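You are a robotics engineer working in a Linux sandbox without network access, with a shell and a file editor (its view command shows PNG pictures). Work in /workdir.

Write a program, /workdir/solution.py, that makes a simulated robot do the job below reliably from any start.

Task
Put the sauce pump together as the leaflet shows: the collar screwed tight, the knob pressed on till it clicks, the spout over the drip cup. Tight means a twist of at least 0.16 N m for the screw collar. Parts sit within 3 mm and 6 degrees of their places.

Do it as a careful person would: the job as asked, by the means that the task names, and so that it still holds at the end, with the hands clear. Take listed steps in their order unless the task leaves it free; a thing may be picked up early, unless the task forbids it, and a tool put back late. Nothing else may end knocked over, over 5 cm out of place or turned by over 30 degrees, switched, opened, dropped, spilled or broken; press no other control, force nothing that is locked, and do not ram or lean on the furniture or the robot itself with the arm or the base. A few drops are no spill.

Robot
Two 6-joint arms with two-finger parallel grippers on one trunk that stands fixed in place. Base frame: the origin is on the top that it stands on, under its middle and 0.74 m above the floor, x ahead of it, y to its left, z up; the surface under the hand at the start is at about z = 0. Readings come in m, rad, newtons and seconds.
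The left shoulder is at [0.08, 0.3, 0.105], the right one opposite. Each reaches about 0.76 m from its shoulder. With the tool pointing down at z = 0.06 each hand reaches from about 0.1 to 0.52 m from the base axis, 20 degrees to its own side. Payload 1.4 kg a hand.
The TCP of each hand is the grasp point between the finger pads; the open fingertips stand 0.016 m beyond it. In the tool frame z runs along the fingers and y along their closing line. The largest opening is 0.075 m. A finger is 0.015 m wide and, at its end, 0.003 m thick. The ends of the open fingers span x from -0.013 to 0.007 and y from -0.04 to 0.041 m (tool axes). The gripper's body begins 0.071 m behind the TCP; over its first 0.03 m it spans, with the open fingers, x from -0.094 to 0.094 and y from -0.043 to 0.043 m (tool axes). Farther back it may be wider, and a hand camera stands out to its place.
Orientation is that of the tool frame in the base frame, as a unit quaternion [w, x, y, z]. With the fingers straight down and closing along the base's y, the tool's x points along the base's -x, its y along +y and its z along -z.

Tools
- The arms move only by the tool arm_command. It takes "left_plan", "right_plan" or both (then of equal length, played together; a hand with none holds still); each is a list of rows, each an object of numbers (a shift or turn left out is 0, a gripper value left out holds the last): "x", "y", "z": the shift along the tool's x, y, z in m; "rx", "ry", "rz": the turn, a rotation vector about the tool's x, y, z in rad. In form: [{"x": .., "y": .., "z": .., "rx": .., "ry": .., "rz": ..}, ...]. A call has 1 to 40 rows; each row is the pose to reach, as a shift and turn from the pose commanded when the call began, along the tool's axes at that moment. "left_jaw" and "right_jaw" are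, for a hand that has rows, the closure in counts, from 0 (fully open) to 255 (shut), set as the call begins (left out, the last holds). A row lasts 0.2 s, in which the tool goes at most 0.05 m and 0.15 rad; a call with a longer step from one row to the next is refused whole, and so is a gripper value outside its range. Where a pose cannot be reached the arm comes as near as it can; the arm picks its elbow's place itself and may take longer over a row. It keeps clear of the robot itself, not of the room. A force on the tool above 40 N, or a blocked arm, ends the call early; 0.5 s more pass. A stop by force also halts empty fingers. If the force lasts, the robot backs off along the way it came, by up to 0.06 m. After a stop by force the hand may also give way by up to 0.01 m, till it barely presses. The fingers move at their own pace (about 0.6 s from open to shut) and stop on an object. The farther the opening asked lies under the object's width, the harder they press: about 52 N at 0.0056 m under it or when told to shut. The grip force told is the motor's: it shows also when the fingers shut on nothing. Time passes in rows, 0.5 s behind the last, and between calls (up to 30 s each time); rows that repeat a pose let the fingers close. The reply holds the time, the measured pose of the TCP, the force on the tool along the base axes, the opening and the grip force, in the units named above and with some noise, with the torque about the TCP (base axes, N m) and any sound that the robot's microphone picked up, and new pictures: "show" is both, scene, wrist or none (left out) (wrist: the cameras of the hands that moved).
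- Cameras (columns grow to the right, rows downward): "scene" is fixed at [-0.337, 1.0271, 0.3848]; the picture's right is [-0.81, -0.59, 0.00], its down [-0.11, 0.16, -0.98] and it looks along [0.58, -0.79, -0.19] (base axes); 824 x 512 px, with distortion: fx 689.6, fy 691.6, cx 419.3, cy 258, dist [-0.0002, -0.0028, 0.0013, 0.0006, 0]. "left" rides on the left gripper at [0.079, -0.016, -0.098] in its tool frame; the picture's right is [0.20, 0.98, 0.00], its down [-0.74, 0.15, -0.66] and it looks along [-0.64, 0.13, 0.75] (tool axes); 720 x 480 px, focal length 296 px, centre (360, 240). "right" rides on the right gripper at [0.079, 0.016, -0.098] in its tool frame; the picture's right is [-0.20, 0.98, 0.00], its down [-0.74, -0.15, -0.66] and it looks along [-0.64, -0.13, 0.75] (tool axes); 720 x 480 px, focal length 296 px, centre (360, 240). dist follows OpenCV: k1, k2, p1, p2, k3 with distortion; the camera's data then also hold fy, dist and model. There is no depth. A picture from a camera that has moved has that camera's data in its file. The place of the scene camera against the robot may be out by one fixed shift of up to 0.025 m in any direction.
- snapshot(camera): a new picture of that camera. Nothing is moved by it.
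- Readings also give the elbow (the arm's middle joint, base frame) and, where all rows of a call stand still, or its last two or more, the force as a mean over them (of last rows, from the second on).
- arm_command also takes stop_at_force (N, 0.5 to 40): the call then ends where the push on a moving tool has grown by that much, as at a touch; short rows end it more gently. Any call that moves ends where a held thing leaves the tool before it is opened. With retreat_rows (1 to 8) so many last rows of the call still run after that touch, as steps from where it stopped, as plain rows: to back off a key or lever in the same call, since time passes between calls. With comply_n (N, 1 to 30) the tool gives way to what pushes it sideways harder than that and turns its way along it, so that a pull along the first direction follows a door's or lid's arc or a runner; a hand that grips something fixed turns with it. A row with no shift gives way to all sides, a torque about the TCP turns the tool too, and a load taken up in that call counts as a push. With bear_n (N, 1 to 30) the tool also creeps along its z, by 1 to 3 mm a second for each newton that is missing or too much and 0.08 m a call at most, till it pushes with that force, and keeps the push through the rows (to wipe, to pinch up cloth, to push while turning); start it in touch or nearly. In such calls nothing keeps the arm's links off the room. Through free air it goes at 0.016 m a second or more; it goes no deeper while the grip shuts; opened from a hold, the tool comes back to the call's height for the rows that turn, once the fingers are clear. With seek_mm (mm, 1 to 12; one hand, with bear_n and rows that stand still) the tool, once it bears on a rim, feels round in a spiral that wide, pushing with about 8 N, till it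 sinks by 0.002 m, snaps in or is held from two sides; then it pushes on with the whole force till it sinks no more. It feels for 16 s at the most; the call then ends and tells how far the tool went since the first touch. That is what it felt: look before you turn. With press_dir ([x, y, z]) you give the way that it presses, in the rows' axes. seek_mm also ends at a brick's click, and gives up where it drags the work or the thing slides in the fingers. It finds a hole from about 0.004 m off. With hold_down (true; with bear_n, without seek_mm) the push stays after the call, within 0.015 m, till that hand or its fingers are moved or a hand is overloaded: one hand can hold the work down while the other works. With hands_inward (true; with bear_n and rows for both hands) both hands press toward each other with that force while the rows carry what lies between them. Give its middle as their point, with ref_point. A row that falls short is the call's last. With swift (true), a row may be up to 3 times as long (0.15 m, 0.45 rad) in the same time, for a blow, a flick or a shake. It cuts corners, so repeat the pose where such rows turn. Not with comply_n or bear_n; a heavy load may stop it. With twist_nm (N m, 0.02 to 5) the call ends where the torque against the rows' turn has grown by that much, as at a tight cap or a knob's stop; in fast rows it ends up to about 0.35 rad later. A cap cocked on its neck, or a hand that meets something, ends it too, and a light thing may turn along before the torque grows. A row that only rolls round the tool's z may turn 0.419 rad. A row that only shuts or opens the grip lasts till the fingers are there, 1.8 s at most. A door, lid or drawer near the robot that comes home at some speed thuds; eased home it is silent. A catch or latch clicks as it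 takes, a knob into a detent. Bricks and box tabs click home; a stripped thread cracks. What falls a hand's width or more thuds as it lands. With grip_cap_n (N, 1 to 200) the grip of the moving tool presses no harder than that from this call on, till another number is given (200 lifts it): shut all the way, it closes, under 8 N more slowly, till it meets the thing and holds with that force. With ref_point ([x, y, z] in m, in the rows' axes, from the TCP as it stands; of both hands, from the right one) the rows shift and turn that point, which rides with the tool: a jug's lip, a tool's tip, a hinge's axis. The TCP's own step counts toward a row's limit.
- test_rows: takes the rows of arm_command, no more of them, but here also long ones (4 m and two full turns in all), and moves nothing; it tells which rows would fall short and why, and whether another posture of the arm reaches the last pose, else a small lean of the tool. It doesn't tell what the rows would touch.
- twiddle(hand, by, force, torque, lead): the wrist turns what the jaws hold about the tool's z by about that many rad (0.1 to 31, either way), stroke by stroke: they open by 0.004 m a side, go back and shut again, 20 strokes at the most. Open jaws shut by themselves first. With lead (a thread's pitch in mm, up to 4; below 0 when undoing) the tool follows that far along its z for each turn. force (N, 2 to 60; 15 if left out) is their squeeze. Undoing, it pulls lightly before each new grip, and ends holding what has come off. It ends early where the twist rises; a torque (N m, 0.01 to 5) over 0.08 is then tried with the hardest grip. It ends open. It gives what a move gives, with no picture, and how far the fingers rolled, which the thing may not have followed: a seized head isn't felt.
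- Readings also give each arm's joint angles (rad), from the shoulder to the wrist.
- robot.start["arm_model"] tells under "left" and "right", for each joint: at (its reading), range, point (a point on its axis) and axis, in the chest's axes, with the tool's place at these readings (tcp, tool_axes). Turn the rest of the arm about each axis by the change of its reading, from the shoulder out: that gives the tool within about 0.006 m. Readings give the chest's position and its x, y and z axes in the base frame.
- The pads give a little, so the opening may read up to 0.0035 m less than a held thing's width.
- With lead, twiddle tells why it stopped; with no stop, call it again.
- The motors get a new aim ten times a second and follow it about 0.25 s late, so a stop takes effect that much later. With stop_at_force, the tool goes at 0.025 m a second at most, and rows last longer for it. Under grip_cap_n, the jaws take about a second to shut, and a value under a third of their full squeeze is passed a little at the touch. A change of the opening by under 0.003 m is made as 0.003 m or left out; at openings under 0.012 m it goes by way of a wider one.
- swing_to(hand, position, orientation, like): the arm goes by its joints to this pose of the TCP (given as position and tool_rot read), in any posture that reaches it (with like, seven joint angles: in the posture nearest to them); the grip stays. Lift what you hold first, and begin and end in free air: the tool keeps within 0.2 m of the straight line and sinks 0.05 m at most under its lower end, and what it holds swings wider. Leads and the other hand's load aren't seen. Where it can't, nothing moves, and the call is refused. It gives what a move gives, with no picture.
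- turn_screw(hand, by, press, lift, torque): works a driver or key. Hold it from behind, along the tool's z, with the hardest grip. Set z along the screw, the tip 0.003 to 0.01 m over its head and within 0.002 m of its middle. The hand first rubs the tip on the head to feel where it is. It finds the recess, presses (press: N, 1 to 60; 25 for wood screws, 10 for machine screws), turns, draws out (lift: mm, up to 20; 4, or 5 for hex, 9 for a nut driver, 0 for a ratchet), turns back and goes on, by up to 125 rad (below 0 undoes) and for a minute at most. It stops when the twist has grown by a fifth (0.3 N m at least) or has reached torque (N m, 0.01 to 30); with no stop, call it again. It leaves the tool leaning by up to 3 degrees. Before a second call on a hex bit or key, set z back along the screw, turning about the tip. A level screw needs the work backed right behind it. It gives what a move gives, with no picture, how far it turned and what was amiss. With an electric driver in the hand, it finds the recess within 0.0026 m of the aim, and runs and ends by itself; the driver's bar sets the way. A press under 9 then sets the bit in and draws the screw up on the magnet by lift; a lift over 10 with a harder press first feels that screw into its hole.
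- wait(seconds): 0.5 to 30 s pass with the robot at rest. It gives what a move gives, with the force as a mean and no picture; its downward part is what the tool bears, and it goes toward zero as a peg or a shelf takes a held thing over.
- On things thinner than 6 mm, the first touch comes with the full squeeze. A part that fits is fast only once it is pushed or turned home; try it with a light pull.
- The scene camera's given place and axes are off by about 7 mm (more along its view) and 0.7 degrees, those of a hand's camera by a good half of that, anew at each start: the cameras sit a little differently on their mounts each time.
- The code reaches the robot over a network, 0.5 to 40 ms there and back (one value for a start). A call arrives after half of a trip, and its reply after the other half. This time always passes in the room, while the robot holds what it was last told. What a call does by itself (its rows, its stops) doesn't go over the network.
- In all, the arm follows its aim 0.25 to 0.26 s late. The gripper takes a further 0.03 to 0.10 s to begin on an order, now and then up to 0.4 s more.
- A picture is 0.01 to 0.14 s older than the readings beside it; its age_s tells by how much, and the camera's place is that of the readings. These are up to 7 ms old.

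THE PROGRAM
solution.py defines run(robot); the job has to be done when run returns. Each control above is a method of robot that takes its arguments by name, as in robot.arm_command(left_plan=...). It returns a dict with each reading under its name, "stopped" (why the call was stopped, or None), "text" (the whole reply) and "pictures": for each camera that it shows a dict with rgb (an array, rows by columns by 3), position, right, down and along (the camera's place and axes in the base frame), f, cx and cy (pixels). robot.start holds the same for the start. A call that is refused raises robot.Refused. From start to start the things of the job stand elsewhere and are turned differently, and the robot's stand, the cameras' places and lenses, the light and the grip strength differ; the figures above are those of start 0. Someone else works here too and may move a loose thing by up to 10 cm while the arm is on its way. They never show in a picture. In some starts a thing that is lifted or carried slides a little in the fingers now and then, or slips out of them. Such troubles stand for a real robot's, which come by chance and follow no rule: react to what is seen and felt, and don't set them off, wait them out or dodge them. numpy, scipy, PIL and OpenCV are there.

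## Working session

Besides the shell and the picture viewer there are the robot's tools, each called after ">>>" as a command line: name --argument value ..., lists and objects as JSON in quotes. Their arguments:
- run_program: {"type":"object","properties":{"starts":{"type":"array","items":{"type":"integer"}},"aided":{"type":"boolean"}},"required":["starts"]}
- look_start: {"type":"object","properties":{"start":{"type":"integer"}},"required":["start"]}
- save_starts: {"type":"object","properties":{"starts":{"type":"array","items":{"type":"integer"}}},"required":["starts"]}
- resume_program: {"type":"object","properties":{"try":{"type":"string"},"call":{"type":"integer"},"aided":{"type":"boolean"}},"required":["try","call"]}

Start 0 reads:
clock: 0.0
left_position: [0.3992, 0.2964, 0.118]
left_tool_rot: [0.003, -0.004, 1.0, -0.005]
left_wrist_force: [-0.6, 0.1, 0.7]
left_ft_torque: [-0.04, 0.02, 0.01]
left_opening: 0.0749
left_grasp_force: 0.2
left_joint angles: [0.003, 0.429, 0.0, 1.328, 1.377, 1.56, 0.012]
left_elbow: [0.19, 0.2991, 0.345]
right_position: [0.3997, -0.2968, 0.1309]
right_tool_rot: [0.004, 0.004, 1.0, 0.004]
right_wrist_force: [-1.5, -0.4, -0.8]
right_ft_torque: [0.0, 0.03, 0.0]
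right_opening: 0.0749
right_grasp_force: 0.0
right_joint angles: [0.003, 0.435, 0.0, 1.271, 1.429, 1.562, 0.012]
right_elbow: [0.191, -0.2992, 0.345]
chest position: [-0.0, 0.0001, 0.1049]
chest axes: [[1.0, 0.0, 0.0], [0.0, 1.0, 0.0], [0.0, 0.0, 1.0]]
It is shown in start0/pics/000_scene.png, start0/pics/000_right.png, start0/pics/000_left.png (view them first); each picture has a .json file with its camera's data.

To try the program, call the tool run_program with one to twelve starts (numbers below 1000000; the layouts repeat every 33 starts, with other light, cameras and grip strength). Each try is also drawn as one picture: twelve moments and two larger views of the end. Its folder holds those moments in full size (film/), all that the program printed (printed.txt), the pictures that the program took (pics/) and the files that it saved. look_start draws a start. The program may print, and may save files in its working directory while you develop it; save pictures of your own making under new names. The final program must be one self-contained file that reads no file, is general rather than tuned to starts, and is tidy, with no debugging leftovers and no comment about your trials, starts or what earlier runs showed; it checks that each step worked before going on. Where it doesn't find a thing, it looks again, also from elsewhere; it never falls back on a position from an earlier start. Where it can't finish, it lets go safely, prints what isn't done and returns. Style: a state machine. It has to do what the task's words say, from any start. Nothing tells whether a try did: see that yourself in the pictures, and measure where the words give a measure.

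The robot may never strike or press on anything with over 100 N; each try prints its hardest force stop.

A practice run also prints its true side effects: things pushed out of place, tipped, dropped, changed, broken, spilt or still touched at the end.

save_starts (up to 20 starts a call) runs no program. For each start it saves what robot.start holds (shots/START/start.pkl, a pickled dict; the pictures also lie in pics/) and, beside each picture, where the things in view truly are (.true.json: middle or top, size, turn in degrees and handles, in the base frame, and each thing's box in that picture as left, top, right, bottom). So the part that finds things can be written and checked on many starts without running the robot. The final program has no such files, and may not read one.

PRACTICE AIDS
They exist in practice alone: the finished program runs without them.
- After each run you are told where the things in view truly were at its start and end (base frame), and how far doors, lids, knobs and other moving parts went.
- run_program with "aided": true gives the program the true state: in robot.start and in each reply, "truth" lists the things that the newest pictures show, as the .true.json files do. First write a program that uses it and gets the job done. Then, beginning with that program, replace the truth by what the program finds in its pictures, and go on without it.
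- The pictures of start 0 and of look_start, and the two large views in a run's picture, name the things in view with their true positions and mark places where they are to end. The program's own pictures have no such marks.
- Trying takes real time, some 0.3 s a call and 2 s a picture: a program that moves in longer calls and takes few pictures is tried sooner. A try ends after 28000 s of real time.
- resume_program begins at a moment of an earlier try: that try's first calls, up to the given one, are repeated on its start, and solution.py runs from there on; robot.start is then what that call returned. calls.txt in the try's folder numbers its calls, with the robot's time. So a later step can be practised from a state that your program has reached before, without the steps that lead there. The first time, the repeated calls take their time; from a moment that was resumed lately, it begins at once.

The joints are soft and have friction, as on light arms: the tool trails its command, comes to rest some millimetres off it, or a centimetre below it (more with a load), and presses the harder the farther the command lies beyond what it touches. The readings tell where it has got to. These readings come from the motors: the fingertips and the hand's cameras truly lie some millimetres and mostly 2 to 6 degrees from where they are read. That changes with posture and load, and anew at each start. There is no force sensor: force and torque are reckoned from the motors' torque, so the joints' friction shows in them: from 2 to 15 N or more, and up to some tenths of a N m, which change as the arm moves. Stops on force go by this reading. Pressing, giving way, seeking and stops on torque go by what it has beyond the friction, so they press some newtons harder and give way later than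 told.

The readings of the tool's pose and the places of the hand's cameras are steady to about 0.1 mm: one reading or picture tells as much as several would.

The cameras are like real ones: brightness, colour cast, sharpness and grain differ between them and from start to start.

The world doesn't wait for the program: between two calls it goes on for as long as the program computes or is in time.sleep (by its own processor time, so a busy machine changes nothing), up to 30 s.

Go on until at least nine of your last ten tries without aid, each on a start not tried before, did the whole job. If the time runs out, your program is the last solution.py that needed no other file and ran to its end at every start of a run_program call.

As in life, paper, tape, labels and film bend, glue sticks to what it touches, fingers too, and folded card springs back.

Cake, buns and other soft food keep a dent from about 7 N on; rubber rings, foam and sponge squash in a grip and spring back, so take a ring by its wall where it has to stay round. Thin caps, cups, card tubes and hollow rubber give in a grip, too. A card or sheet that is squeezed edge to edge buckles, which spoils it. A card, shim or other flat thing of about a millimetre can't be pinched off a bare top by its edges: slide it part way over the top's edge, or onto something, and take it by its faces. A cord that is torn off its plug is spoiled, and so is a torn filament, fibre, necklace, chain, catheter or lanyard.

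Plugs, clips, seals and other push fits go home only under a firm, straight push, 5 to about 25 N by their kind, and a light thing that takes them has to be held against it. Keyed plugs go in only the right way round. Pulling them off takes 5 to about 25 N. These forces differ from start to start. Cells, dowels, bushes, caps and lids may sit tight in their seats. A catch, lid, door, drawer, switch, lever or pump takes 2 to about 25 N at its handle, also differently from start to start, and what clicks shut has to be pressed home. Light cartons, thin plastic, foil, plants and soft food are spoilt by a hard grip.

```bash
cd /workdir; ls -laR . | head -50; for f in start0/pics/*.json; do echo $f; cat $f; echo; done; nproc; free -g; python3 -c "import numpy, scipy, cv2, PIL; print(numpy.__version__, scipy.__version__, cv2.__version__, PIL.__version__)"; python3 --version; pip list 2>/dev/null
```

```text
.:
total 16
drwxr-xr-x  4 agent agent 4096 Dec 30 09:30 .
drwxr-xr-x 22 root  root  4096 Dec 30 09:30 ..
drwxr-xr-x  2 agent agent 4096 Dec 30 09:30 pics
drwxr-xr-x  3 agent agent 4096 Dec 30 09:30 start0

./pics:
total 8
drwxr-xr-x 2 agent agent 4096 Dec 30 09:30 .
drwxr-xr-x 4 agent agent 4096 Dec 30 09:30 ..

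./start0:
total 12
drwxr-xr-x 3 agent agent 4096 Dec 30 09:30 .
drwxr-xr-x 4 agent agent 4096 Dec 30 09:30 ..
drwxr-xr-x 2 agent agent 4096 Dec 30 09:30 pics

./start0/pics:
total 1356
drwxr-xr-x 2 agent agent   4096 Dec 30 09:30 .
drwxr-xr-x 3 agent agent   4096 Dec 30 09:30 ..
-rw-r--r-- 1 agent agent    199 Jan  1  1970 000_left.json
-rw-r--r-- 1 agent agent 416110 Jan  1  1970 000_left.png
-rw-r--r-- 1 agent agent    199 Jan  1  1970 000_right.json
-rw-r--r-- 1 agent agent 386477 Jan  1  1970 000_right.png
-rw-r--r-- 1 agent agent    277 Jan  1  1970 000_scene.json
-rw-r--r-- 1 agent agent 559493 Jan  1  1970 000_scene.png
start0/pics/000_left.json
{"position": [0.3199, 0.2806, 0.2157], "right": [-0.2117, 0.9773, -0.0116], "down": [0.7323, 0.1664, 0.6603], "along": [0.6472, 0.1313, -0.7509], "f": 295.5, "cx": 360.0, "cy": 240.0, "age_s": 0.078}
start0/pics/000_right.json
{"position": [0.3207, -0.2811, 0.2286], "right": [0.2104, 0.9775, 0.0098], "down": [0.7314, -0.1641, 0.6619], "along": [0.6486, -0.132, -0.7495], "f": 295.5, "cx": 360.0, "cy": 240.0, "age_s": 0.102}
start0/pics/000_scene.json
{"position": [-0.337, 1.0271, 0.3848], "right": [-0.8101, -0.5864, 0.0], "down": [-0.1138, 0.1573, -0.981], "along": [0.5752, -0.7946, -0.1941], "f": 689.6, "cx": 419.3, "cy": 258.0, "fy": 691.6, "dist": [-0.0002, -0.0028, 0.0013, 0.0006, 0], "model": "radial", "age_s": 0.084}
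2
               total        used        free      shared  buff/cache   available
Mem:               3           0           3           0           0           3
Swap:              0           0           0
2.3.5 1.16.1 4.12.0 12.3.0
Python 3.13.15
```

View /workdir/start0/pics/000_scene.png

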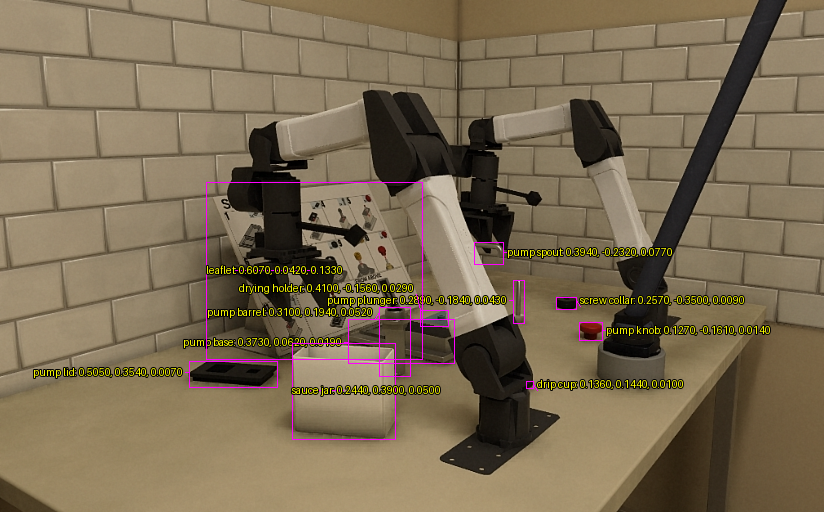

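View /workdir/start0/pics/000_right.png

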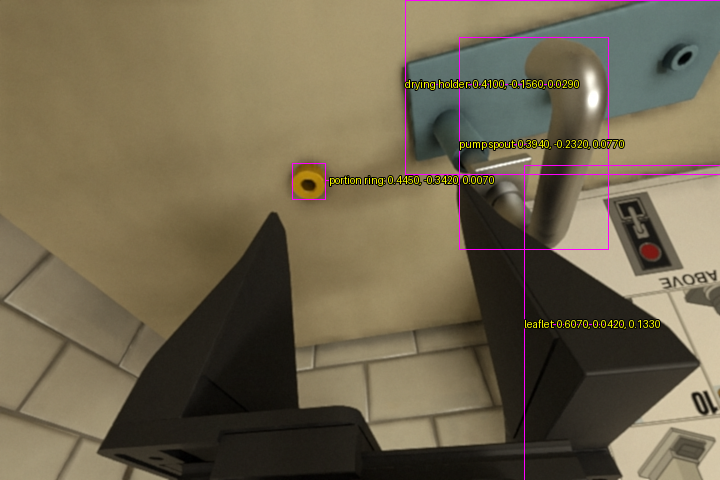

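View /workdir/start0/pics/000_left.png

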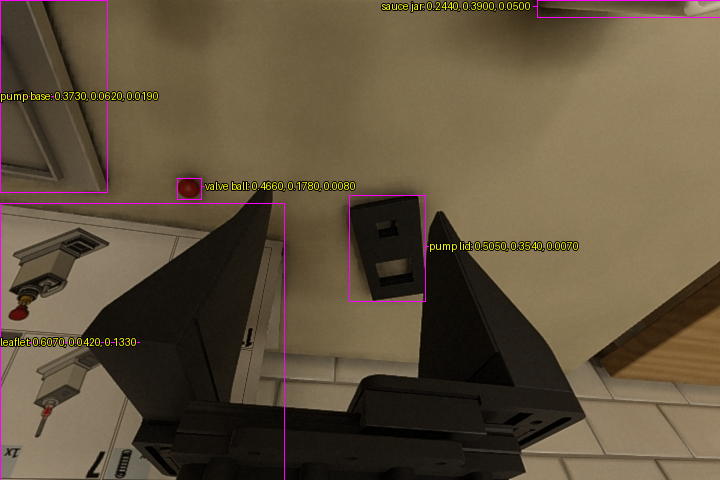

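>>> save_starts --starts '[0,1,2,3,4,5,6,7,8,9,10,11,12,13,14,15,16,17,18,19]'

```text
shots/0: start.pkl, pics/000_scene.true.json, pics/000_right.true.json, pics/000_left.true.json
shots/1: start.pkl, pics/000_scene.true.json, pics/000_right.true.json, pics/000_left.true.json
shots/2: start.pkl, pics/000_scene.true.json, pics/000_right.true.json, pics/000_left.true.json
shots/3: start.pkl, pics/000_scene.true.json, pics/000_right.true.json, pics/000_left.true.json
shots/4: start.pkl, pics/000_scene.true.json, pics/000_right.true.json, pics/000_left.true.json
shots/5: start.pkl, pics/000_scene.true.json, pics/000_right.true.json, pics/000_left.true.json
shots/6: start.pkl, pics/000_scene.true.json, pics/000_right.true.json, pics/000_left.true.json
shots/7: start.pkl, pics/000_scene.true.json, pics/000_right.true.json, pics/000_left.true.json
shots/8: start.pkl, pics/000_scene.true.json, pics/000_right.true.json, pics/000_left.true.json
shots/9: start.pkl, pics/000_scene.true.json, pics/000_right.true.json, pics/000_left.true.json
shots/10: start.pkl, pics/000_scene.true.json, pics/000_right.true.json, pics/000_left.true.json
shots/11: start.pkl, pics/000_scene.true.json, pics/000_right.true.json, pics/000_left.true.json
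shots/12: start.pkl, pics/000_scene.true.json, pics/000_right.true.json, pics/000_left.true.json
shots/13: start.pkl, pics/000_scene.true.json, pics/000_right.true.json, pics/000_left.true.json
shots/14: start.pkl, pics/000_scene.true.json, pics/000_right.true.json, pics/000_left.true.json
shots/15: start.pkl, pics/000_scene.true.json, pics/000_right.true.json, pics/000_left.true.json
shots/16: start.pkl, pics/000_scene.true.json, pics/000_right.true.json, pics/000_left.true.json
shots/17: start.pkl, pics/000_scene.true.json, pics/000_right.true.json, pics/000_left.true.json
shots/18: start.pkl, pics/000_scene.true.json, pics/000_right.true.json, pics/000_left.true.json
shots/19: start.pkl, pics/000_scene.true.json, pics/000_right.true.json, pics/000_left.true.json
```

```bash
cd /workdir; ls -R shots/0; for f in shots/0/pics/*.true.json; do echo $f; cat $f; echo; done; python3 -c "
import pickle
s=pickle.load(open('shots/0/start.pkl','rb'))
for k,v in s.items():
    if k=='pictures':
        for c,p in v.items(): print(c,{a:(b if a!='rgb' else b.shape) for a,b in p.items()})
    else: print(k,':',v)
"
```

```text
shots/0:
pics
start.pkl

shots/0/pics:
000_left.json
000_left.png
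000_left.true.json
000_right.json
000_right.png
000_right.true.json
000_scene.json
000_scene.png
000_scene.true.json
shots/0/pics/000_left.true.json
{"time_s": 0.0, "things": [{"name": "pump base", "centre": [0.373, 0.062, 0.019], "size": [0.11, 0.21, 0.037], "yaw": 89.0, "tilt": 0, "foot_top_z": [0.0, 0.037], "box": [0, 0, 107, 192]}, {"name": "sauce jar", "centre": [0.244, 0.39, 0.05], "size": [0.058, 0.12, 0.1], "yaw": 114.0, "tilt": 0, "foot_top_z": [0.0, 0.1], "box": [537, 0, 720, 17]}, {"name": "drip cup", "centre": [0.136, 0.144, 0.01], "size": [0.058, 0.05, 0.02], "yaw": 177.0, "tilt": 0, "foot_top_z": [0.0, 0.02]}, {"name": "pump lid", "centre": [0.505, 0.354, 0.007], "size": [0.058, 0.12, 0.014], "yaw": -67.0, "tilt": 0, "foot_top_z": [0.0, 0.014], "box": [349, 195, 425, 301]}, {"name": "pump barrel", "centre": [0.31, 0.194, 0.052], "size": [0.048, 0.048, 0.104], "yaw": -157.0, "tilt": 0, "foot_top_z": [0.0, 0.104]}, {"name": "valve ball", "centre": [0.466, 0.178, 0.008], "size": [0.016, 0.016, 0.016], "yaw": 24.0, "tilt": 0, "foot_top_z": [0.0, 0.016], "box": [177, 178, 201, 199]}, {"name": "pump plunger", "centre": [0.289, -0.184, 0.043], "size": [0.024, 0.024, 0.085], "yaw": -37.0, "tilt": 0, "foot_top_z": [0.0, 0.085]}, {"name": "portion ring", "centre": [0.445, -0.342, 0.007], "size": [0.026, 0.026, 0.014], "yaw": -112.0, "tilt": 0, "foot_top_z": [0.0, 0.014]}, {"name": "pump spout", "centre": [0.394, -0.232, 0.077], "size": [0.026, 0.087, 0.14], "yaw": -88.0, "tilt": 2, "foot_top_z": [0.006, 0.149]}, {"name": "screw collar", "centre": [0.257, -0.35, 0.009], "size": [0.042, 0.042, 0.018], "yaw": 33.0, "tilt": 0, "foot_top_z": [0.0, 0.018]}, {"name": "pump knob", "centre": [0.127, -0.161, 0.014], "size": [0.04, 0.04, 0.028], "yaw": -63.0, "tilt": 0, "foot_top_z":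 [0.0, 0.028]}, {"name": "drying holder", "centre": [0.41, -0.156, 0.029], "size": [0.2, 0.07, 0.058], "yaw": -88.0, "tilt": 0, "foot_top_z": [0.0, 0.058]}, {"name": "leaflet", "centre": [0.607, 0.042, 0.133], "size": [0.42, 0.193, 0.265], "yaw": -90.0, "tilt": 0, "foot_top_z": [0.0, 0.265], "box": [0, 203, 284, 480]}]}
shots/0/pics/000_right.true.json
{"time_s": 0.0, "things": [{"name": "pump base", "centre": [0.373, 0.062, 0.019], "size": [0.11, 0.21, 0.037], "yaw": 89.0, "tilt": 0, "foot_top_z": [0.0, 0.037]}, {"name": "sauce jar", "centre": [0.244, 0.39, 0.05], "size": [0.058, 0.12, 0.1], "yaw": 114.0, "tilt": 0, "foot_top_z": [0.0, 0.1]}, {"name": "drip cup", "centre": [0.136, 0.144, 0.01], "size": [0.058, 0.05, 0.02], "yaw": 177.0, "tilt": 0, "foot_top_z": [0.0, 0.02]}, {"name": "pump lid", "centre": [0.505, 0.354, 0.007], "size": [0.058, 0.12, 0.014], "yaw": -67.0, "tilt": 0, "foot_top_z": [0.0, 0.014]}, {"name": "pump barrel", "centre": [0.31, 0.194, 0.052], "size": [0.048, 0.048, 0.104], "yaw": -157.0, "tilt": 0, "foot_top_z": [0.0, 0.104]}, {"name": "valve ball", "centre": [0.466, 0.178, 0.008], "size": [0.016, 0.016, 0.016], "yaw": 24.0, "tilt": 0, "foot_top_z": [0.0, 0.016]}, {"name": "pump plunger", "centre": [0.289, -0.184, 0.043], "size": [0.024, 0.024, 0.085], "yaw": -37.0, "tilt": 0, "foot_top_z": [0.0, 0.085]}, {"name": "portion ring", "centre": [0.445, -0.342, 0.007], "size": [0.026, 0.026, 0.014], "yaw": -112.0, "tilt": 0, "foot_top_z": [0.0, 0.014], "box": [292, 163, 325, 199]}, {"name": "pump spout", "centre": [0.394, -0.232, 0.077], "size": [0.026, 0.087, 0.14], "yaw": -88.0, "tilt": 2, "foot_top_z": [0.006, 0.149], "box": [459, 37, 608, 249]}, {"name": "screw collar", "centre": [0.257, -0.35, 0.009], "size": [0.042, 0.042, 0.018], "yaw": 33.0, "tilt":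 0, "foot_top_z": [0.0, 0.018]}, {"name": "pump knob", "centre": [0.127, -0.161, 0.014], "size": [0.04, 0.04, 0.028], "yaw": -63.0, "tilt": 0, "foot_top_z": [0.0, 0.028]}, {"name": "drying holder", "centre": [0.41, -0.156, 0.029], "size": [0.2, 0.07, 0.058], "yaw": -88.0, "tilt": 0, "foot_top_z": [0.0, 0.058], "box": [405, 0, 720, 174]}, {"name": "leaflet", "centre": [0.607, 0.042, 0.133], "size": [0.42, 0.193, 0.265], "yaw": -90.0, "tilt": 0, "foot_top_z": [0.0, 0.265], "box": [524, 165, 720, 480]}]}
shots/0/pics/000_scene.true.json
{"time_s": 0.0, "things": [{"name": "pump base", "centre": [0.373, 0.062, 0.019], "size": [0.11, 0.21, 0.037], "yaw": 89.0, "tilt": 0, "foot_top_z": [0.0, 0.037], "box": [348, 319, 454, 363]}, {"name": "sauce jar", "centre": [0.244, 0.39, 0.05], "size": [0.058, 0.12, 0.1], "yaw": 114.0, "tilt": 0, "foot_top_z": [0.0, 0.1], "box": [292, 343, 395, 439]}, {"name": "drip cup", "centre": [0.136, 0.144, 0.01], "size": [0.058, 0.05, 0.02], "yaw": 177.0, "tilt": 0, "foot_top_z": [0.0, 0.02], "box": [526, 381, 533, 388]}, {"name": "pump lid", "centre": [0.505, 0.354, 0.007], "size": [0.058, 0.12, 0.014], "yaw": -67.0, "tilt": 0, "foot_top_z": [0.0, 0.014], "box": [189, 361, 277, 387]}, {"name": "pump barrel", "centre": [0.31, 0.194, 0.052], "size": [0.048, 0.048, 0.104], "yaw": -157.0, "tilt": 0, "foot_top_z": [0.0, 0.104], "box": [379, 307, 410, 376]}, {"name": "valve ball", "centre": [0.466, 0.178, 0.008], "size": [0.016, 0.016, 0.016], "yaw": 24.0, "tilt": 0, "foot_top_z": [0.0, 0.016]}, {"name": "pump plunger", "centre": [0.289, -0.184, 0.043], "size": [0.024, 0.024, 0.085], "yaw": -37.0, "tilt": 0, "foot_top_z": [0.0, 0.085], "box": [513, 280, 524, 323]}, {"name": "portion ring", "centre": [0.445, -0.342, 0.007], "size": [0.026, 0.026, 0.014], "yaw":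 -112.0, "tilt": 0, "foot_top_z": [0.0, 0.014]}, {"name": "pump spout", "centre": [0.394, -0.232, 0.077], "size": [0.026, 0.087, 0.14], "yaw": -88.0, "tilt": 2, "foot_top_z": [0.006, 0.149], "box": [474, 242, 503, 264]}, {"name": "screw collar", "centre": [0.257, -0.35, 0.009], "size": [0.042, 0.042, 0.018], "yaw": 33.0, "tilt": 0, "foot_top_z": [0.0, 0.018], "box": [556, 297, 576, 309]}, {"name": "pump knob", "centre": [0.127, -0.161, 0.014], "size": [0.04, 0.04, 0.028], "yaw": -63.0, "tilt": 0, "foot_top_z": [0.0, 0.028], "box": [579, 322, 602, 340]}, {"name": "drying holder", "centre": [0.41, -0.156, 0.029], "size": [0.2, 0.07, 0.058], "yaw": -88.0, "tilt": 0, "foot_top_z": [0.0, 0.058], "box": [420, 310, 448, 326]}, {"name": "leaflet", "centre": [0.607, 0.042, 0.133], "size": [0.42, 0.193, 0.265], "yaw": -90.0, "tilt": 0, "foot_top_z": [0.0, 0.265], "box": [206, 182, 422, 359]}]}
stopped : None
text : clock: 0.0
left_position: [0.3992, 0.2964, 0.118]
left_tool_rot: [0.003, -0.004, 1.0, -0.005]
left_wrist_force: [-0.6, 0.1, 0.7]
left_ft_torque: [-0.04, 0.02, 0.01]
left_opening: 0.0749
left_grasp_force: 0.2
left_joint angles: [0.003, 0.429, 0.0, 1.328, 1.377, 1.56, 0.012]
left_elbow: [0.19, 0.2991, 0.345]
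right_position: [0.3997, -0.2968, 0.1309]
right_tool_rot: [0.004, 0.004, 1.0, 0.004]
right_wrist_force: [-1.5, -0.4, -0.8]
right_ft_torque: [0.0, 0.03, 0.0]
right_opening: 0.0749
right_grasp_force: 0.0
right_joint angles: [0.003, 0.435, 0.0, 1.271, 1.429, 1.562, 0.012]
right_elbow: [0.191, -0.2992, 0.345]
chest position: [-0.0, 0.0001, 0.1049]
chest axes: [[1.0, 0.0, 0.0], [0.0, 1.0, 0.0], [0.0, 0.0, 1.0]]
clock : 0.0
left_position : [0.3992, 0.2964, 0.118]
left_tool_rot : [0.003, -0.004, 1.0, -0.005]
left_wrist_force : [-0.6, 0.1, 0.7]
left_ft_torque : [-0.04, 0.02, 0.01]
left_opening : 0.0749
left_grasp_force : 0.2
left_joint angles : [0.003, 0.429, 0.0, 1.328, 1.377, 1.56, 0.012]
left_elbow : [0.19, 0.2991, 0.345]
right_position : [0.3997, -0.2968, 0.1309]
right_tool_rot : [0.004, 0.004, 1.0, 0.004]
right_wrist_force : [-1.5, -0.4, -0.8]
right_ft_torque : [0.0, 0.03, 0.0]
right_opening : 0.0749
right_grasp_force : 0.0
right_joint angles : [0.003, 0.435, 0.0, 1.271, 1.429, 1.562, 0.012]
right_elbow : [0.191, -0.2992, 0.345]
chest position : [-0.0, 0.0001, 0.1049]
chest axes : [[1.0, 0.0, 0.0], [0.0, 1.0, 0.0], [0.0, 0.0, 1.0]]
scene {'position': array([-0.337 ,  1.0271,  0.3848]), 'right': array([-0.8101, -0.5864,  0.    ]), 'down': array([-0.1138,  0.1573, -0.981 ]), 'along': array([ 0.5752, -0.7946, -0.1941]), 'f': 689.6, 'cx': 419.3, 'cy': 258.0, 'fy': 691.6, 'dist': array([-0.0002, -0.0028,  0.0013,  0.0006,  0.    ]), 'model': 'radial', 'age_s': 0.084, 'rgb': (512, 824, 3)}
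right {'position': array([ 0.3207, -0.2811,  0.2286]), 'right': array([0.2104, 0.9775, 0.0098]), 'down': array([ 0.7314, -0.1641,  0.6619]), 'along': array([ 0.6486, -0.132 , -0.7495]), 'f': 295.5, 'cx': 360.0, 'cy': 240.0, 'age_s': 0.102, 'rgb': (480, 720, 3)}
left {'position': array([0.3199, 0.2806, 0.2157]), 'right': array([-0.2117,  0.9773, -0.0116]), 'down': array([0.7323, 0.1664, 0.6603]), 'along': array([ 0.6472,  0.1313, -0.7509]), 'f': 295.5, 'cx': 360.0, 'cy': 240.0, 'age_s': 0.078, 'rgb': (480, 720, 3)}
arm_model : {'left': {'at': [0.00367, 0.4297, 0.0, 1.3282, 1.37759, 1.5612, 0.01239], 'range': [[-2.58309, 3.01942], [-1.53589, 2.05949], [0.0, 0.0], [0.03491, 3.05433], [-1.53589, 1.53589], [0.03491, 3.10669], [-2.05949, 2.05949]], 'point': [[0.06, 0.3, -0.0409], [0.08, 0.2999, 0.0], [0.08, 0.2999, 0.0], [0.19, 0.2995, 0.24], [0.4419, 0.2985, 0.2534], [0.4818, 0.2984, 0.1797], [0.4425, 0.2982, 0.1441]], 'axis': [[0.0, 0.0, -1.0], [0.0037, 1.0, 0.0], [0.0, 0.0, 0.0], [0.0037, 1.0, 0.0], [0.0037, 1.0, 0.0], [1.0, -0.0037, 0.0062], [-0.0061, 0.0096, 0.9999]], 'slides': [False, False, False, False, False, False, False], 'tcp': [0.3993, 0.2966, 0.0129], 'tool_axes': [[-0.9999, -0.0087, -0.006], [-0.0087, 0.9999, -0.0097], [0.0061, -0.0096, -0.9999]]}, 'right': {'at': [0.00367, 0.43406, 0.0, 1.2699, 1.42977, 1.56224, 0.01152], 'range': [[-2.58309, 3.01942], [-1.53589, 2.05949], [0.0, 0.0], [0.03491, 3.05433], [-1.53589, 1.53589], [0.03491, 3.10669], [-2.05949, 2.05949]], 'point': [[0.06, -0.3, -0.0409], [0.08, -0.2999, 0.0], [0.08, -0.2999, 0.0], [0.191, -0.2995, 0.2396], [0.4418, -0.2986, 0.2665], [0.4819, -0.2984, 0.1928], [0.4427, -0.2983, 0.1572]], 'axis': [[0.0, 0.0, 1.0], [-0.0037, 1.0, 0.0], [0.0, 0.0, 0.0], [-0.0037, 1.0, 0.0], [-0.0037, 1.0, 0.0], [-1.0, -0.0037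, -0.0078], [0.0077, 0.0086, -0.9999]], 'slides': [False, False, False, False, False, False, False], 'tcp': [0.3997, -0.2968, 0.0259], 'tool_axes': [[-0.9999, 0.0078, -0.0077], [0.0078, 0.9999, 0.0087], [0.0077, 0.0086, -0.9999]]}}
```

>>> look_start --start 1

```text
clock: 0.0
left_position: [0.3992, 0.2964, 0.1331]
left_tool_rot: [0.004, -0.004, 1.0, -0.004]
left_wrist_force: [-0.2, 0.0, 0.1]
left_ft_torque: [-0.01, -0.02, -0.03]
left_opening: 0.075
left_grasp_force: 0.1
left_joint angles: [0.005, 0.435, 0.0, 1.26, 1.44, 1.564, 0.014]
left_elbow: [0.1911, 0.299, 0.3441]
right_position: [0.3083, -0.2969, 0.1369]
right_tool_rot: [0.003, 0.003, 1.0, 0.003]
right_wrist_force: [0.2, 0.6, 0.3]
right_ft_torque: [0.01, -0.02, -0.01]
right_opening: 0.075
right_grasp_force: 0.1
right_joint angles: [0.005, 0.072, 0.0, 1.703, 1.36, 1.564, 0.014]
right_elbow: [0.099, -0.2998, 0.3677]
chest position: [0.0002, 0.0001, 0.1052]
chest axes: [[1.0, 0.0, 0.0], [0.0, 1.0, 0.0], [0.0, 0.0, 1.0]]
pictures: runs/002_start1/pics/000_scene.png, runs/002_start1/pics/000_right.png, runs/002_start1/pics/000_left.png
```

View /workdir/runs/002_start1/pics/000_scene.png

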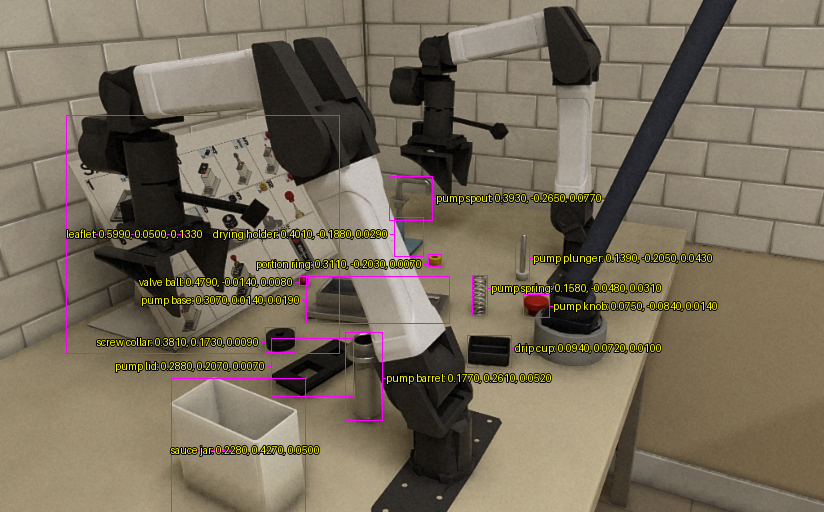

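```bash
cd /workdir; cat > /tmp/sum.py <<'E'
import json,glob,sys,pickle
for s in range(33):
    try: t=json.load(open(f'shots/{s}/pics/000_scene.true.json'))
    except: continue
    st=pickle.load(open(f'shots/{s}/start.pkl','rb'))
    print('start',s, st['left_position'], st['right_position'], st['pictures']['scene']['position'], st['pictures']['scene']['f'],st['pictures']['scene']['rgb'].shape,st['pictures']['left']['f'])
    for th in t['things']:
        print('   ',th['name'].ljust(16),th['centre'],th['size'],th['yaw'],th['tilt'], [k for k in th if k not in('name','centre','size','yaw','tilt','foot_top_z','box')] or '')
E
python3 /tmp/sum.py | head -90
```

```text
start 0 [0.3992, 0.2964, 0.118] [0.3997, -0.2968, 0.1309] [-0.337   1.0271  0.3848] 689.6 (512, 824, 3) 295.5
    pump base        [0.373, 0.062, 0.019] [0.11, 0.21, 0.037] 89.0 0 
    sauce jar        [0.244, 0.39, 0.05] [0.058, 0.12, 0.1] 114.0 0 
    drip cup         [0.136, 0.144, 0.01] [0.058, 0.05, 0.02] 177.0 0 
    pump lid         [0.505, 0.354, 0.007] [0.058, 0.12, 0.014] -67.0 0 
    pump barrel      [0.31, 0.194, 0.052] [0.048, 0.048, 0.104] -157.0 0 
    valve ball       [0.466, 0.178, 0.008] [0.016, 0.016, 0.016] 24.0 0 
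    pump plunger     [0.289, -0.184, 0.043] [0.024, 0.024, 0.085] -37.0 0 
    portion ring     [0.445, -0.342, 0.007] [0.026, 0.026, 0.014] -112.0 0 
    pump spout       [0.394, -0.232, 0.077] [0.026, 0.087, 0.14] -88.0 2 
    screw collar     [0.257, -0.35, 0.009] [0.042, 0.042, 0.018] 33.0 0 
    pump knob        [0.127, -0.161, 0.014] [0.04, 0.04, 0.028] -63.0 0 
    drying holder    [0.41, -0.156, 0.029] [0.2, 0.07, 0.058] -88.0 0 
    leaflet          [0.607, 0.042, 0.133] [0.42, 0.193, 0.265] -90.0 0 
start 1 [0.3992, 0.2964, 0.1331] [0.3083, -0.2969, 0.1369] [-0.1826  0.7982  0.4707] 634.2 (512, 824, 3) 295.5
    pump base        [0.307, 0.014, 0.019] [0.11, 0.21, 0.037] -77.0 0 
    sauce jar        [0.228, 0.427, 0.05] [0.058, 0.12, 0.1] -94.0 0 
    drip cup         [0.094, 0.072, 0.01] [0.058, 0.05, 0.02] -162.0 0 
    pump lid         [0.288, 0.207, 0.007] [0.058, 0.12, 0.014] -11.0 0 
    pump barrel      [0.177, 0.261, 0.052] [0.048, 0.048, 0.104] -136.0 0 
    valve ball       [0.479, -0.014, 0.008] [0.016, 0.016, 0.016] -157.0 0 
    pump spring      [0.158, -0.048, 0.031] [0.024, 0.024, 0.062] 2.0 0 
    pump plunger     [0.139, -0.205, 0.043] [0.024, 0.024, 0.085] -85.0 0 
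    portion ring     [0.311, -0.203, 0.007] [0.026, 0.026, 0.014] 38.0 0 
    pump spout       [0.393, -0.265, 0.077] [0.026, 0.087, 0.14] -83.0 2 
    screw collar     [0.381, 0.173, 0.009] [0.042, 0.042, 0.018] -146.0 0 
    pump knob        [0.075, -0.084, 0.014] [0.04, 0.04, 0.028] -82.0 0 
    drying holder    [0.401, -0.188, 0.029] [0.2, 0.07, 0.058] -83.0 0 
    leaflet          [0.599, 0.05, 0.133] [0.42, 0.193, 0.265] -90.0 0 
start 2 [0.3993, 0.2964, 0.1303] [0.3997, -0.2968, 0.1308] [-0.6145  0.7801  0.6805] 689.6 (512, 824, 3) 295.5
    pump base        [0.269, 0.005, 0.019] [0.11, 0.21, 0.037] -86.0 0 
    sauce jar        [0.296, 0.306, 0.05] [0.058, 0.12, 0.1] 97.0 0 
    drip cup         [-0.019, 0.144, 0.01] [0.058, 0.05, 0.02] 34.0 0 
    pump lid         [0.221, 0.148, 0.007] [0.058, 0.12, 0.014] -117.0 0 
    pump barrel      [0.441, 0.378, 0.052] [0.048, 0.048, 0.104] -54.0 0 
    pump spring      [0.409, -0.289, 0.031] [0.024, 0.024, 0.062] 6.0 0 
    pump plunger     [0.26, -0.164, 0.043] [0.024, 0.024, 0.085] -127.0 0 
    portion ring     [0.122, 0.043, 0.007] [0.026, 0.026, 0.014] 136.0 0 
    pump spout       [0.322, -0.257, 0.077] [0.026, 0.087, 0.14] -87.0 2 
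    screw collar     [0.164, -0.371, 0.009] [0.042, 0.042, 0.018] -64.0 0 
    pump knob        [0.192, -0.254, 0.014] [0.04, 0.04, 0.028] -81.0 0 
    drying holder    [0.339, -0.18, 0.029] [0.2, 0.07, 0.058] -89.0 0 
    leaflet          [0.534, 0.044, 0.133] [0.42, 0.193, 0.265] -87.0 0 
start 3 [0.3997, 0.2965, 0.1305] [0.3998, -0.2967, 0.1307] [-0.0774  0.0236  0.6022] 353.8 (512, 824, 3) 295.5
    pump base        [0.335, 0.111, 0.019] [0.11, 0.21, 0.037] -83.0 0 
    sauce jar        [0.367, 0.55, 0.05] [0.058, 0.12, 0.1] -100.0 0 
    drip cup         [0.222, 0.369, 0.01] [0.058, 0.05, 0.02] -110.0 0 
    pump lid         [0.343, 0.36, 0.007] [0.058, 0.12, 0.014] 5.0 0 
    pump barrel      [0.105, 0.451, 0.052] [0.048, 0.048, 0.104] -161.0 0 
    valve ball       [0.467, 0.011, 0.008] [0.016, 0.016, 0.016] 36.0 0 
    pump spring      [0.268, -0.196, 0.031] [0.024, 0.024, 0.062] 54.0 0 
    pump plunger     [0.3, -0.051, 0.043] [0.024, 0.024, 0.085] -165.0 0 
    portion ring     [0.119, 0.168, 0.007] [0.026, 0.026, 0.014] 18.0 0 
    pump spout       [0.375, -0.151, 0.077] [0.026, 0.087, 0.14] -86.0 2 
    screw collar     [0.164, -0.11, 0.009] [0.042, 0.042, 0.018] 139.0 0 
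    pump knob        [0.435, -0.255, 0.014] [0.04, 0.04, 0.028] -2.0 0 
    drying holder    [0.388, -0.075, 0.029] [0.2, 0.07, 0.058] -86.0 0 
    leaflet          [0.6, 0.126, 0.133] [0.42, 0.193, 0.265] -91.0 0 
start 4 [0.3999, 0.2964, 0.1269] [0.3969, -0.2979, 0.1319] [-0.0227  0.2392  1.0222] 629.0 (512, 824, 3) 295.5
    pump base        [0.245, 0.05, 0.019] [0.11, 0.21, 0.037] 68.0 0 
    sauce jar        [0.427, 0.396, 0.05] [0.058, 0.12, 0.1] -84.0 0 
    drip cup         [0.237, 0.379, 0.01] [0.058, 0.05, 0.02] -164.0 0 
    pump lid         [0.352, 0.247, 0.007] [0.058, 0.12, 0.014] -76.0 0 
    pump barrel      [0.235, 0.247, 0.052] [0.048, 0.048, 0.104] 133.0 0 
    valve ball       [0.147, -0.277, 0.008] [0.016, 0.016, 0.016] -123.0 0 
    pump spring      [0.417, -0.112, 0.031] [0.024, 0.024, 0.062] -20.0 0 
    pump plunger     [0.496, -0.206, 0.043] [0.024, 0.024, 0.085] -87.0 0 
    portion ring     [0.428, -0.281, 0.007] [0.026, 0.026, 0.014] 47.0 0 
    pump spout       [0.327, -0.241, 0.077] [0.026, 0.087, 0.14] -54.0 2 
    screw collar     [0.453, 0.068, 0.009] [0.042, 0.042, 0.018] -71.0 0 
    pump knob        [0.422, -0.354, 0.014] [0.04, 0.04, 0.028] 148.0 0 
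    drying holder    [0.3, -0.169, 0.029] [0.2, 0.07, 0.058] -56.0 0 
    leaflet          [0.599, 0.059, 0.133] [0.42, 0.193, 0.265] -90.0 0 
start 5 [0.3891, 0.2188, 0.1306] [0.3997, -0.2971, 0.1307] [-0.4038 -0.0972  0.4936] 689.6 (512, 824, 3) 295.5
    pump base        [0.425, -0.154, 0.019] [0.11, 0.21, 0.037] -42.0 0 
    sauce jar        [0.278, 0.157, 0.05] [0.058, 0.12, 0.1] 22.0 0 
    drip cup         [0.22, -0.292, 0.01] [0.058, 0.05, 0.02] -72.0 0 
    pump lid         [0.363, 0.006, 0.007] [0.058, 0.12, 0.014] 30.0 0 
    pump barrel      [0.186, 0.117, 0.052] [0.048, 0.048, 0.104] -52.0 0 
    valve ball       [0.515, -0.384, 0.008] [0.016, 0.016, 0.016] -148.0 0 
    pump spring      [0.522, -0.189, 0.031] [0.024, 0.024, 0.062] 143.0 0 
    pump plunger     [0.319, -0.369, 0.043] [0.024, 0.024, 0.085] 51.0 0 
    portion ring     [0.49, -0.316, 0.007] [0.026, 0.026, 0.014] -84.0 0 
    pump spout       [0.657, -0.385, 0.077] [0.026, 0.087, 0.14] -51.0 2 
    screw collar     [0.282, -0.145, 0.009] [0.042, 0.042, 0.018] -161.0 0 
    pump knob        [0.517, -0.491, 0.014] [0.04, 0.04, 0.028] -120.0 0 
    drying holder    [0.623, -0.316, 0.029] [0.2, 0.07, 0.058] -51.0 0 
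    leaflet          [0.644, -0.007, 0.133] [0.42, 0.193, 0.265] -44.0 0 
start 6 [0.3997, 0.2963, 0.1306] [0.4001, -0.2968, 0.1308] [0.1608 0.8461 0.4995] 654.1 (512, 824, 3) 295.5
    pump base        [0.354, 0.032, 0.019] [0.11, 0.21, 0.037] 104.0 0 Traceback (most recent call last):
  File "/tmp/sum.py", line 8, in <module>
    print('   ',th['name'].ljust(16),th['centre'],th['size'],th['yaw'],th['tilt'], [k for k in th if k not in('name','centre','size','yaw','tilt','foot_top_z','box')] or '')
    ~~~~~^^^^^^^^^^^^^^^^^^^^^^^^^^^^^^^^^^^^^^^^^^^^^^^^^^^^^^^^^^^^^^^^^^^^^^^^^^^^^^^^^^^^^^^^^^^^^^^^^^^^^^^^^^^^^^^^^^^^^^^^^^^^^^^^^^^^^^^^^^^^^^^^^^^^^^^^^^^^^^^^^^^^
BrokenPipeError: [Errno 32] Broken pipe
```

>>> save_starts --starts '[20,21,22,23,24,25,26,27,28,29,30,31,32]'

```text
shots/20: start.pkl, pics/000_scene.true.json, pics/000_right.true.json, pics/000_left.true.json
shots/21: start.pkl, pics/000_scene.true.json, pics/000_right.true.json, pics/000_left.true.json
shots/22: start.pkl, pics/000_scene.true.json, pics/000_right.true.json, pics/000_left.true.json
shots/23: start.pkl, pics/000_scene.true.json, pics/000_right.true.json, pics/000_left.true.json
shots/24: start.pkl, pics/000_scene.true.json, pics/000_right.true.json, pics/000_left.true.json
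shots/25: start.pkl, pics/000_scene.true.json, pics/000_right.true.json, pics/000_left.true.json
shots/26: start.pkl, pics/000_scene.true.json, pics/000_right.true.json, pics/000_left.true.json
shots/27: start.pkl, pics/000_scene.true.json, pics/000_right.true.json, pics/000_left.true.json
shots/28: start.pkl, pics/000_scene.true.json, pics/000_right.true.json, pics/000_left.true.json
shots/29: start.pkl, pics/000_scene.true.json, pics/000_right.true.json, pics/000_left.true.json
shots/30: start.pkl, pics/000_scene.true.json, pics/000_right.true.json, pics/000_left.true.json
shots/31: start.pkl, pics/000_scene.true.json, pics/000_right.true.json, pics/000_left.true.json
start 32: the simulator could not run this start; take another
```

```bash
cd /workdir; mkdir -p /tmp/v; cat > /tmp/mont.py <<'E'
import cv2,numpy as np,sys
for k in range(2):
    rows=[]
    for r in range(4):
        row=[]
        for c in range(4):
            s=k*16+r*4+c
            im=cv2.imread(f'shots/{s}/pics/000_scene.png')
            im=cv2.resize(im,(494,307),interpolation=cv2.INTER_AREA)
            cv2.putText(im,str(s),(5,25),0,0.9,(0,255,255),2)
            row.append(im)
        rows.append(np.hstack(row))
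    cv2.imwrite(f'/tmp/v/m{k}.jpg',np.vstack(rows))
E
python3 /tmp/mont.py; python3 - <<'E'
import json,pickle
for s in range(32):
    t=json.load(open(f'/workdir/shots/{s}/pics/000_scene.true.json'))
    st=pickle.load(open(f'/workdir/shots/{s}/start.pkl','rb'))
    p=st['pictures']['scene']
    print(s, st['left_position'], st['right_position'], p['position'], p['f'],p['rgb'].shape,st['pictures']['left']['f'],len(t['things']), st['chest position'], st['arm_model']['left']['point'][1])
E
```

```text
0 [0.3992, 0.2964, 0.118] [0.3997, -0.2968, 0.1309] [-0.337   1.0271  0.3848] 689.6 (512, 824, 3) 295.5 13 [-0.0, 0.0001, 0.1049] [0.08, 0.2999, 0.0]
1 [0.3992, 0.2964, 0.1331] [0.3083, -0.2969, 0.1369] [-0.1826  0.7982  0.4707] 634.2 (512, 824, 3) 295.5 14 [0.0002, 0.0001, 0.1052] [0.08, 0.2999, 0.0]
2 [0.3993, 0.2964, 0.1303] [0.3997, -0.2968, 0.1308] [-0.6145  0.7801  0.6805] 689.6 (512, 824, 3) 295.5 13 [-0.0001, 0.0, 0.1052] [0.08, 0.2999, 0.0]
3 [0.3997, 0.2965, 0.1305] [0.3998, -0.2967, 0.1307] [-0.0774  0.0236  0.6022] 353.8 (512, 824, 3) 295.5 14 [-0.0001, 0.0, 0.105] [0.08, 0.2999, 0.0]
4 [0.3999, 0.2964, 0.1269] [0.3969, -0.2979, 0.1319] [-0.0227  0.2392  1.0222] 629.0 (512, 824, 3) 295.5 14 [0.0001, -0.0, 0.1048] [0.08, 0.2999, 0.0]
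5 [0.3891, 0.2188, 0.1306] [0.3997, -0.2971, 0.1307] [-0.4038 -0.0972  0.4936] 689.6 (512, 824, 3) 295.5 14 [-0.0, 0.0, 0.105] [0.0795, 0.2958, 0.0]
6 [0.3997, 0.2963, 0.1306] [0.4001, -0.2968, 0.1308] [0.1608 0.8461 0.4995] 654.1 (512, 824, 3) 295.5 12 [0.0001, 0.0, 0.1051] [0.08, 0.2999, 0.0]
7 [0.1573, 0.5365, 0.1293] [0.3993, -0.2974, 0.131] [-1.6051  2.0113  1.3054] 689.6 (512, 824, 3) 295.5 13 [0.0, 0.0001, 0.1048] [0.0703, 0.3171, 0.0]
8 [0.3994, 0.296, 0.1249] [0.3997, -0.2966, 0.1309] [-0.3677  0.6488  0.5126] 689.6 (512, 824, 3) 295.5 14 [0.0001, -0.0, 0.105] [0.08, 0.2999, 0.0]
9 [0.3995, 0.2967, 0.1246] [0.3991, -0.2971, 0.1305] [-0.0214 -0.4365  1.1109] 517.0 (512, 824, 3) 295.5 14 [-0.0001, -0.0002, 0.105] [0.08, 0.2999, 0.0]
10 [0.3997, 0.2965, 0.1285] [0.4002, -0.2967, 0.1309] [0.0259 0.1702 1.0146] 650.2 (512, 824, 3) 295.5 14 [0.0, 0.0, 0.1051] [0.08, 0.2999, 0.0]
11 [0.3996, 0.2962, 0.1298] [0.3996, -0.2968, 0.1309] [-0.0747 -0.1173  1.4046] 689.6 (512, 824, 3) 295.5 14 [0.0001, 0.0001, 0.105] [0.08, 0.2999, 0.0]
12 [0.3991, 0.2967, 0.1296] [0.3991, -0.2966, 0.1304] [-0.0223  0.0653  1.0563] 545.4 (512, 824, 3) 295.5 14 [-0.0001, 0.0001, 0.1049] [0.08, 0.2999, 0.0]
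13 [0.399, 0.296, 0.1173] [0.401, -0.2971, 0.1308] [-0.0699 -0.311   0.8416] 649.7 (512, 824, 3) 295.5 14 [0.0002, -0.0, 0.1049] [0.08, 0.2999, 0.0]
14 [0.3996, 0.2963, 0.1299] [0.3997, -0.2973, 0.1305] [-0.5111  1.4386  0.7572] 689.6 (512, 824, 3) 295.5 12 [-0.0001, -0.0001, 0.1051] [0.08, 0.2999, 0.0]
15 [0.3996, 0.2964, 0.1194] [0.3996, -0.2968, 0.1307] [-0.1598  0.8069  0.5417] 639.9 (512, 824, 3) 295.5 13 [0.0, 0.0, 0.105] [0.08, 0.2999, 0.0]
16 [0.3968, 0.2967, 0.1318] [0.3996, -0.2966, 0.1307] [-0.392   1.0365  0.5137] 689.6 (512, 824, 3) 295.5 14 [-0.0001, -0.0002, 0.105] [0.08, 0.2999, 0.0]
17 [0.3992, 0.2964, 0.1371] [0.3999, -0.2967, 0.1306] [-0.069   0.9402  0.4325] 689.6 (512, 824, 3) 295.5 13 [-0.0, -0.0, 0.1051] [0.08, 0.2999, 0.0]
18 [0.3994, 0.2962, 0.1304] [0.3997, -0.2967, 0.1308] [-0.1581 -0.0945  1.3488] 689.6 (512, 824, 3) 295.5 13 [-0.0, -0.0001, 0.105] [0.08, 0.2999, 0.0]
19 [0.3999, 0.2967, 0.1302] [0.3989, -0.297, 0.1306] [-0.0334  0.3418  0.8874] 555.5 (512, 824, 3) 295.5 12 [-0.0001, -0.0001, 0.1051] [0.08, 0.2999, 0.0]
20 [0.399, 0.2965, 0.1307] [0.3995, -0.2976, 0.1309] [-0.3849  0.52    0.3272] 689.6 (512, 824, 3) 295.5 12 [0.0001, 0.0001, 0.1049] [0.08, 0.2999, 0.0]
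21 [0.3997, 0.2959, 0.1171] [0.3996, -0.2966, 0.1307] [-0.7973  1.9246  0.7755] 689.6 (512, 824, 3) 295.5 12 [0.0001, 0.0, 0.1049] [0.08, 0.2999, 0.0]
22 [0.3994, 0.2965, 0.1286] [0.3999, -0.297, 0.1306] [-0.0657  0.4896  0.6925] 574.0 (512, 824, 3) 295.5 14 [0.0, 0.0001, 0.1051] [0.08, 0.2999, 0.0]
23 [0.3971, 0.2965, 0.132] [0.3998, -0.2966, 0.1307] [-0.324   0.6354  0.3536] 689.6 (512, 824, 3) 295.5 14 [0.0002, 0.0, 0.105] [0.08, 0.2999, 0.0]
24 [0.3994, 0.2966, 0.1201] [0.3994, -0.2965, 0.1306] [0.0906 0.9859 0.4936] 669.9 (512, 824, 3) 295.5 13 [-0.0001, 0.0, 0.1049] [0.08, 0.2999, 0.0]
25 [0.3993, 0.2964, 0.1303] [0.3991, -0.2961, 0.1304] [-0.3057 -0.5251  0.4715] 689.6 (512, 824, 3) 295.5 12 [0.0, -0.0, 0.1049] [0.08, 0.2999, 0.0]
26 [0.3999, 0.2968, 0.1195] [0.3997, -0.2967, 0.1308] [-0.4023  0.9446  0.5591] 689.6 (512, 824, 3) 295.5 13 [0.0001, -0.0, 0.1052] [0.08, 0.2999, 0.0]
27 [0.3998, 0.2963, 0.1327] [0.3989, -0.2968, 0.1309] [-0.2022  0.8281  0.6318] 515.6 (512, 824, 3) 295.5 14 [-0.0001, 0.0001, 0.1052] [0.08, 0.2999, 0.0]
28 [0.3997, 0.2959, 0.1128] [0.399, -0.2967, 0.1307] [-0.4414  0.5396  0.3431] 689.6 (512, 824, 3) 295.5 13 [-0.0001, -0.0002, 0.1048] [0.08, 0.2999, 0.0]
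29 [0.3993, 0.2966, 0.13] [0.3994, -0.2965, 0.1307] [-0.0909  0.849   0.3908] 646.2 (512, 824, 3) 295.5 13 [-0.0, 0.0002, 0.1051] [0.08, 0.2999, 0.0]
30 [0.3996, 0.2964, 0.1298] [0.3993, -0.2965, 0.1306] [-0.1039 -0.2892  1.4217] 689.6 (512, 824, 3) 295.5 13 [0.0003, -0.0001, 0.1049] [0.08, 0.2999, 0.0]
31 [0.3996, 0.2968, 0.1177] [0.3995, -0.2967, 0.1304] [-0.034   0.9907  0.5   ] 632.4 (512, 824, 3) 295.5 14 [0.0, -0.0, 0.1048] [0.08, 0.2999, 0.0]
```

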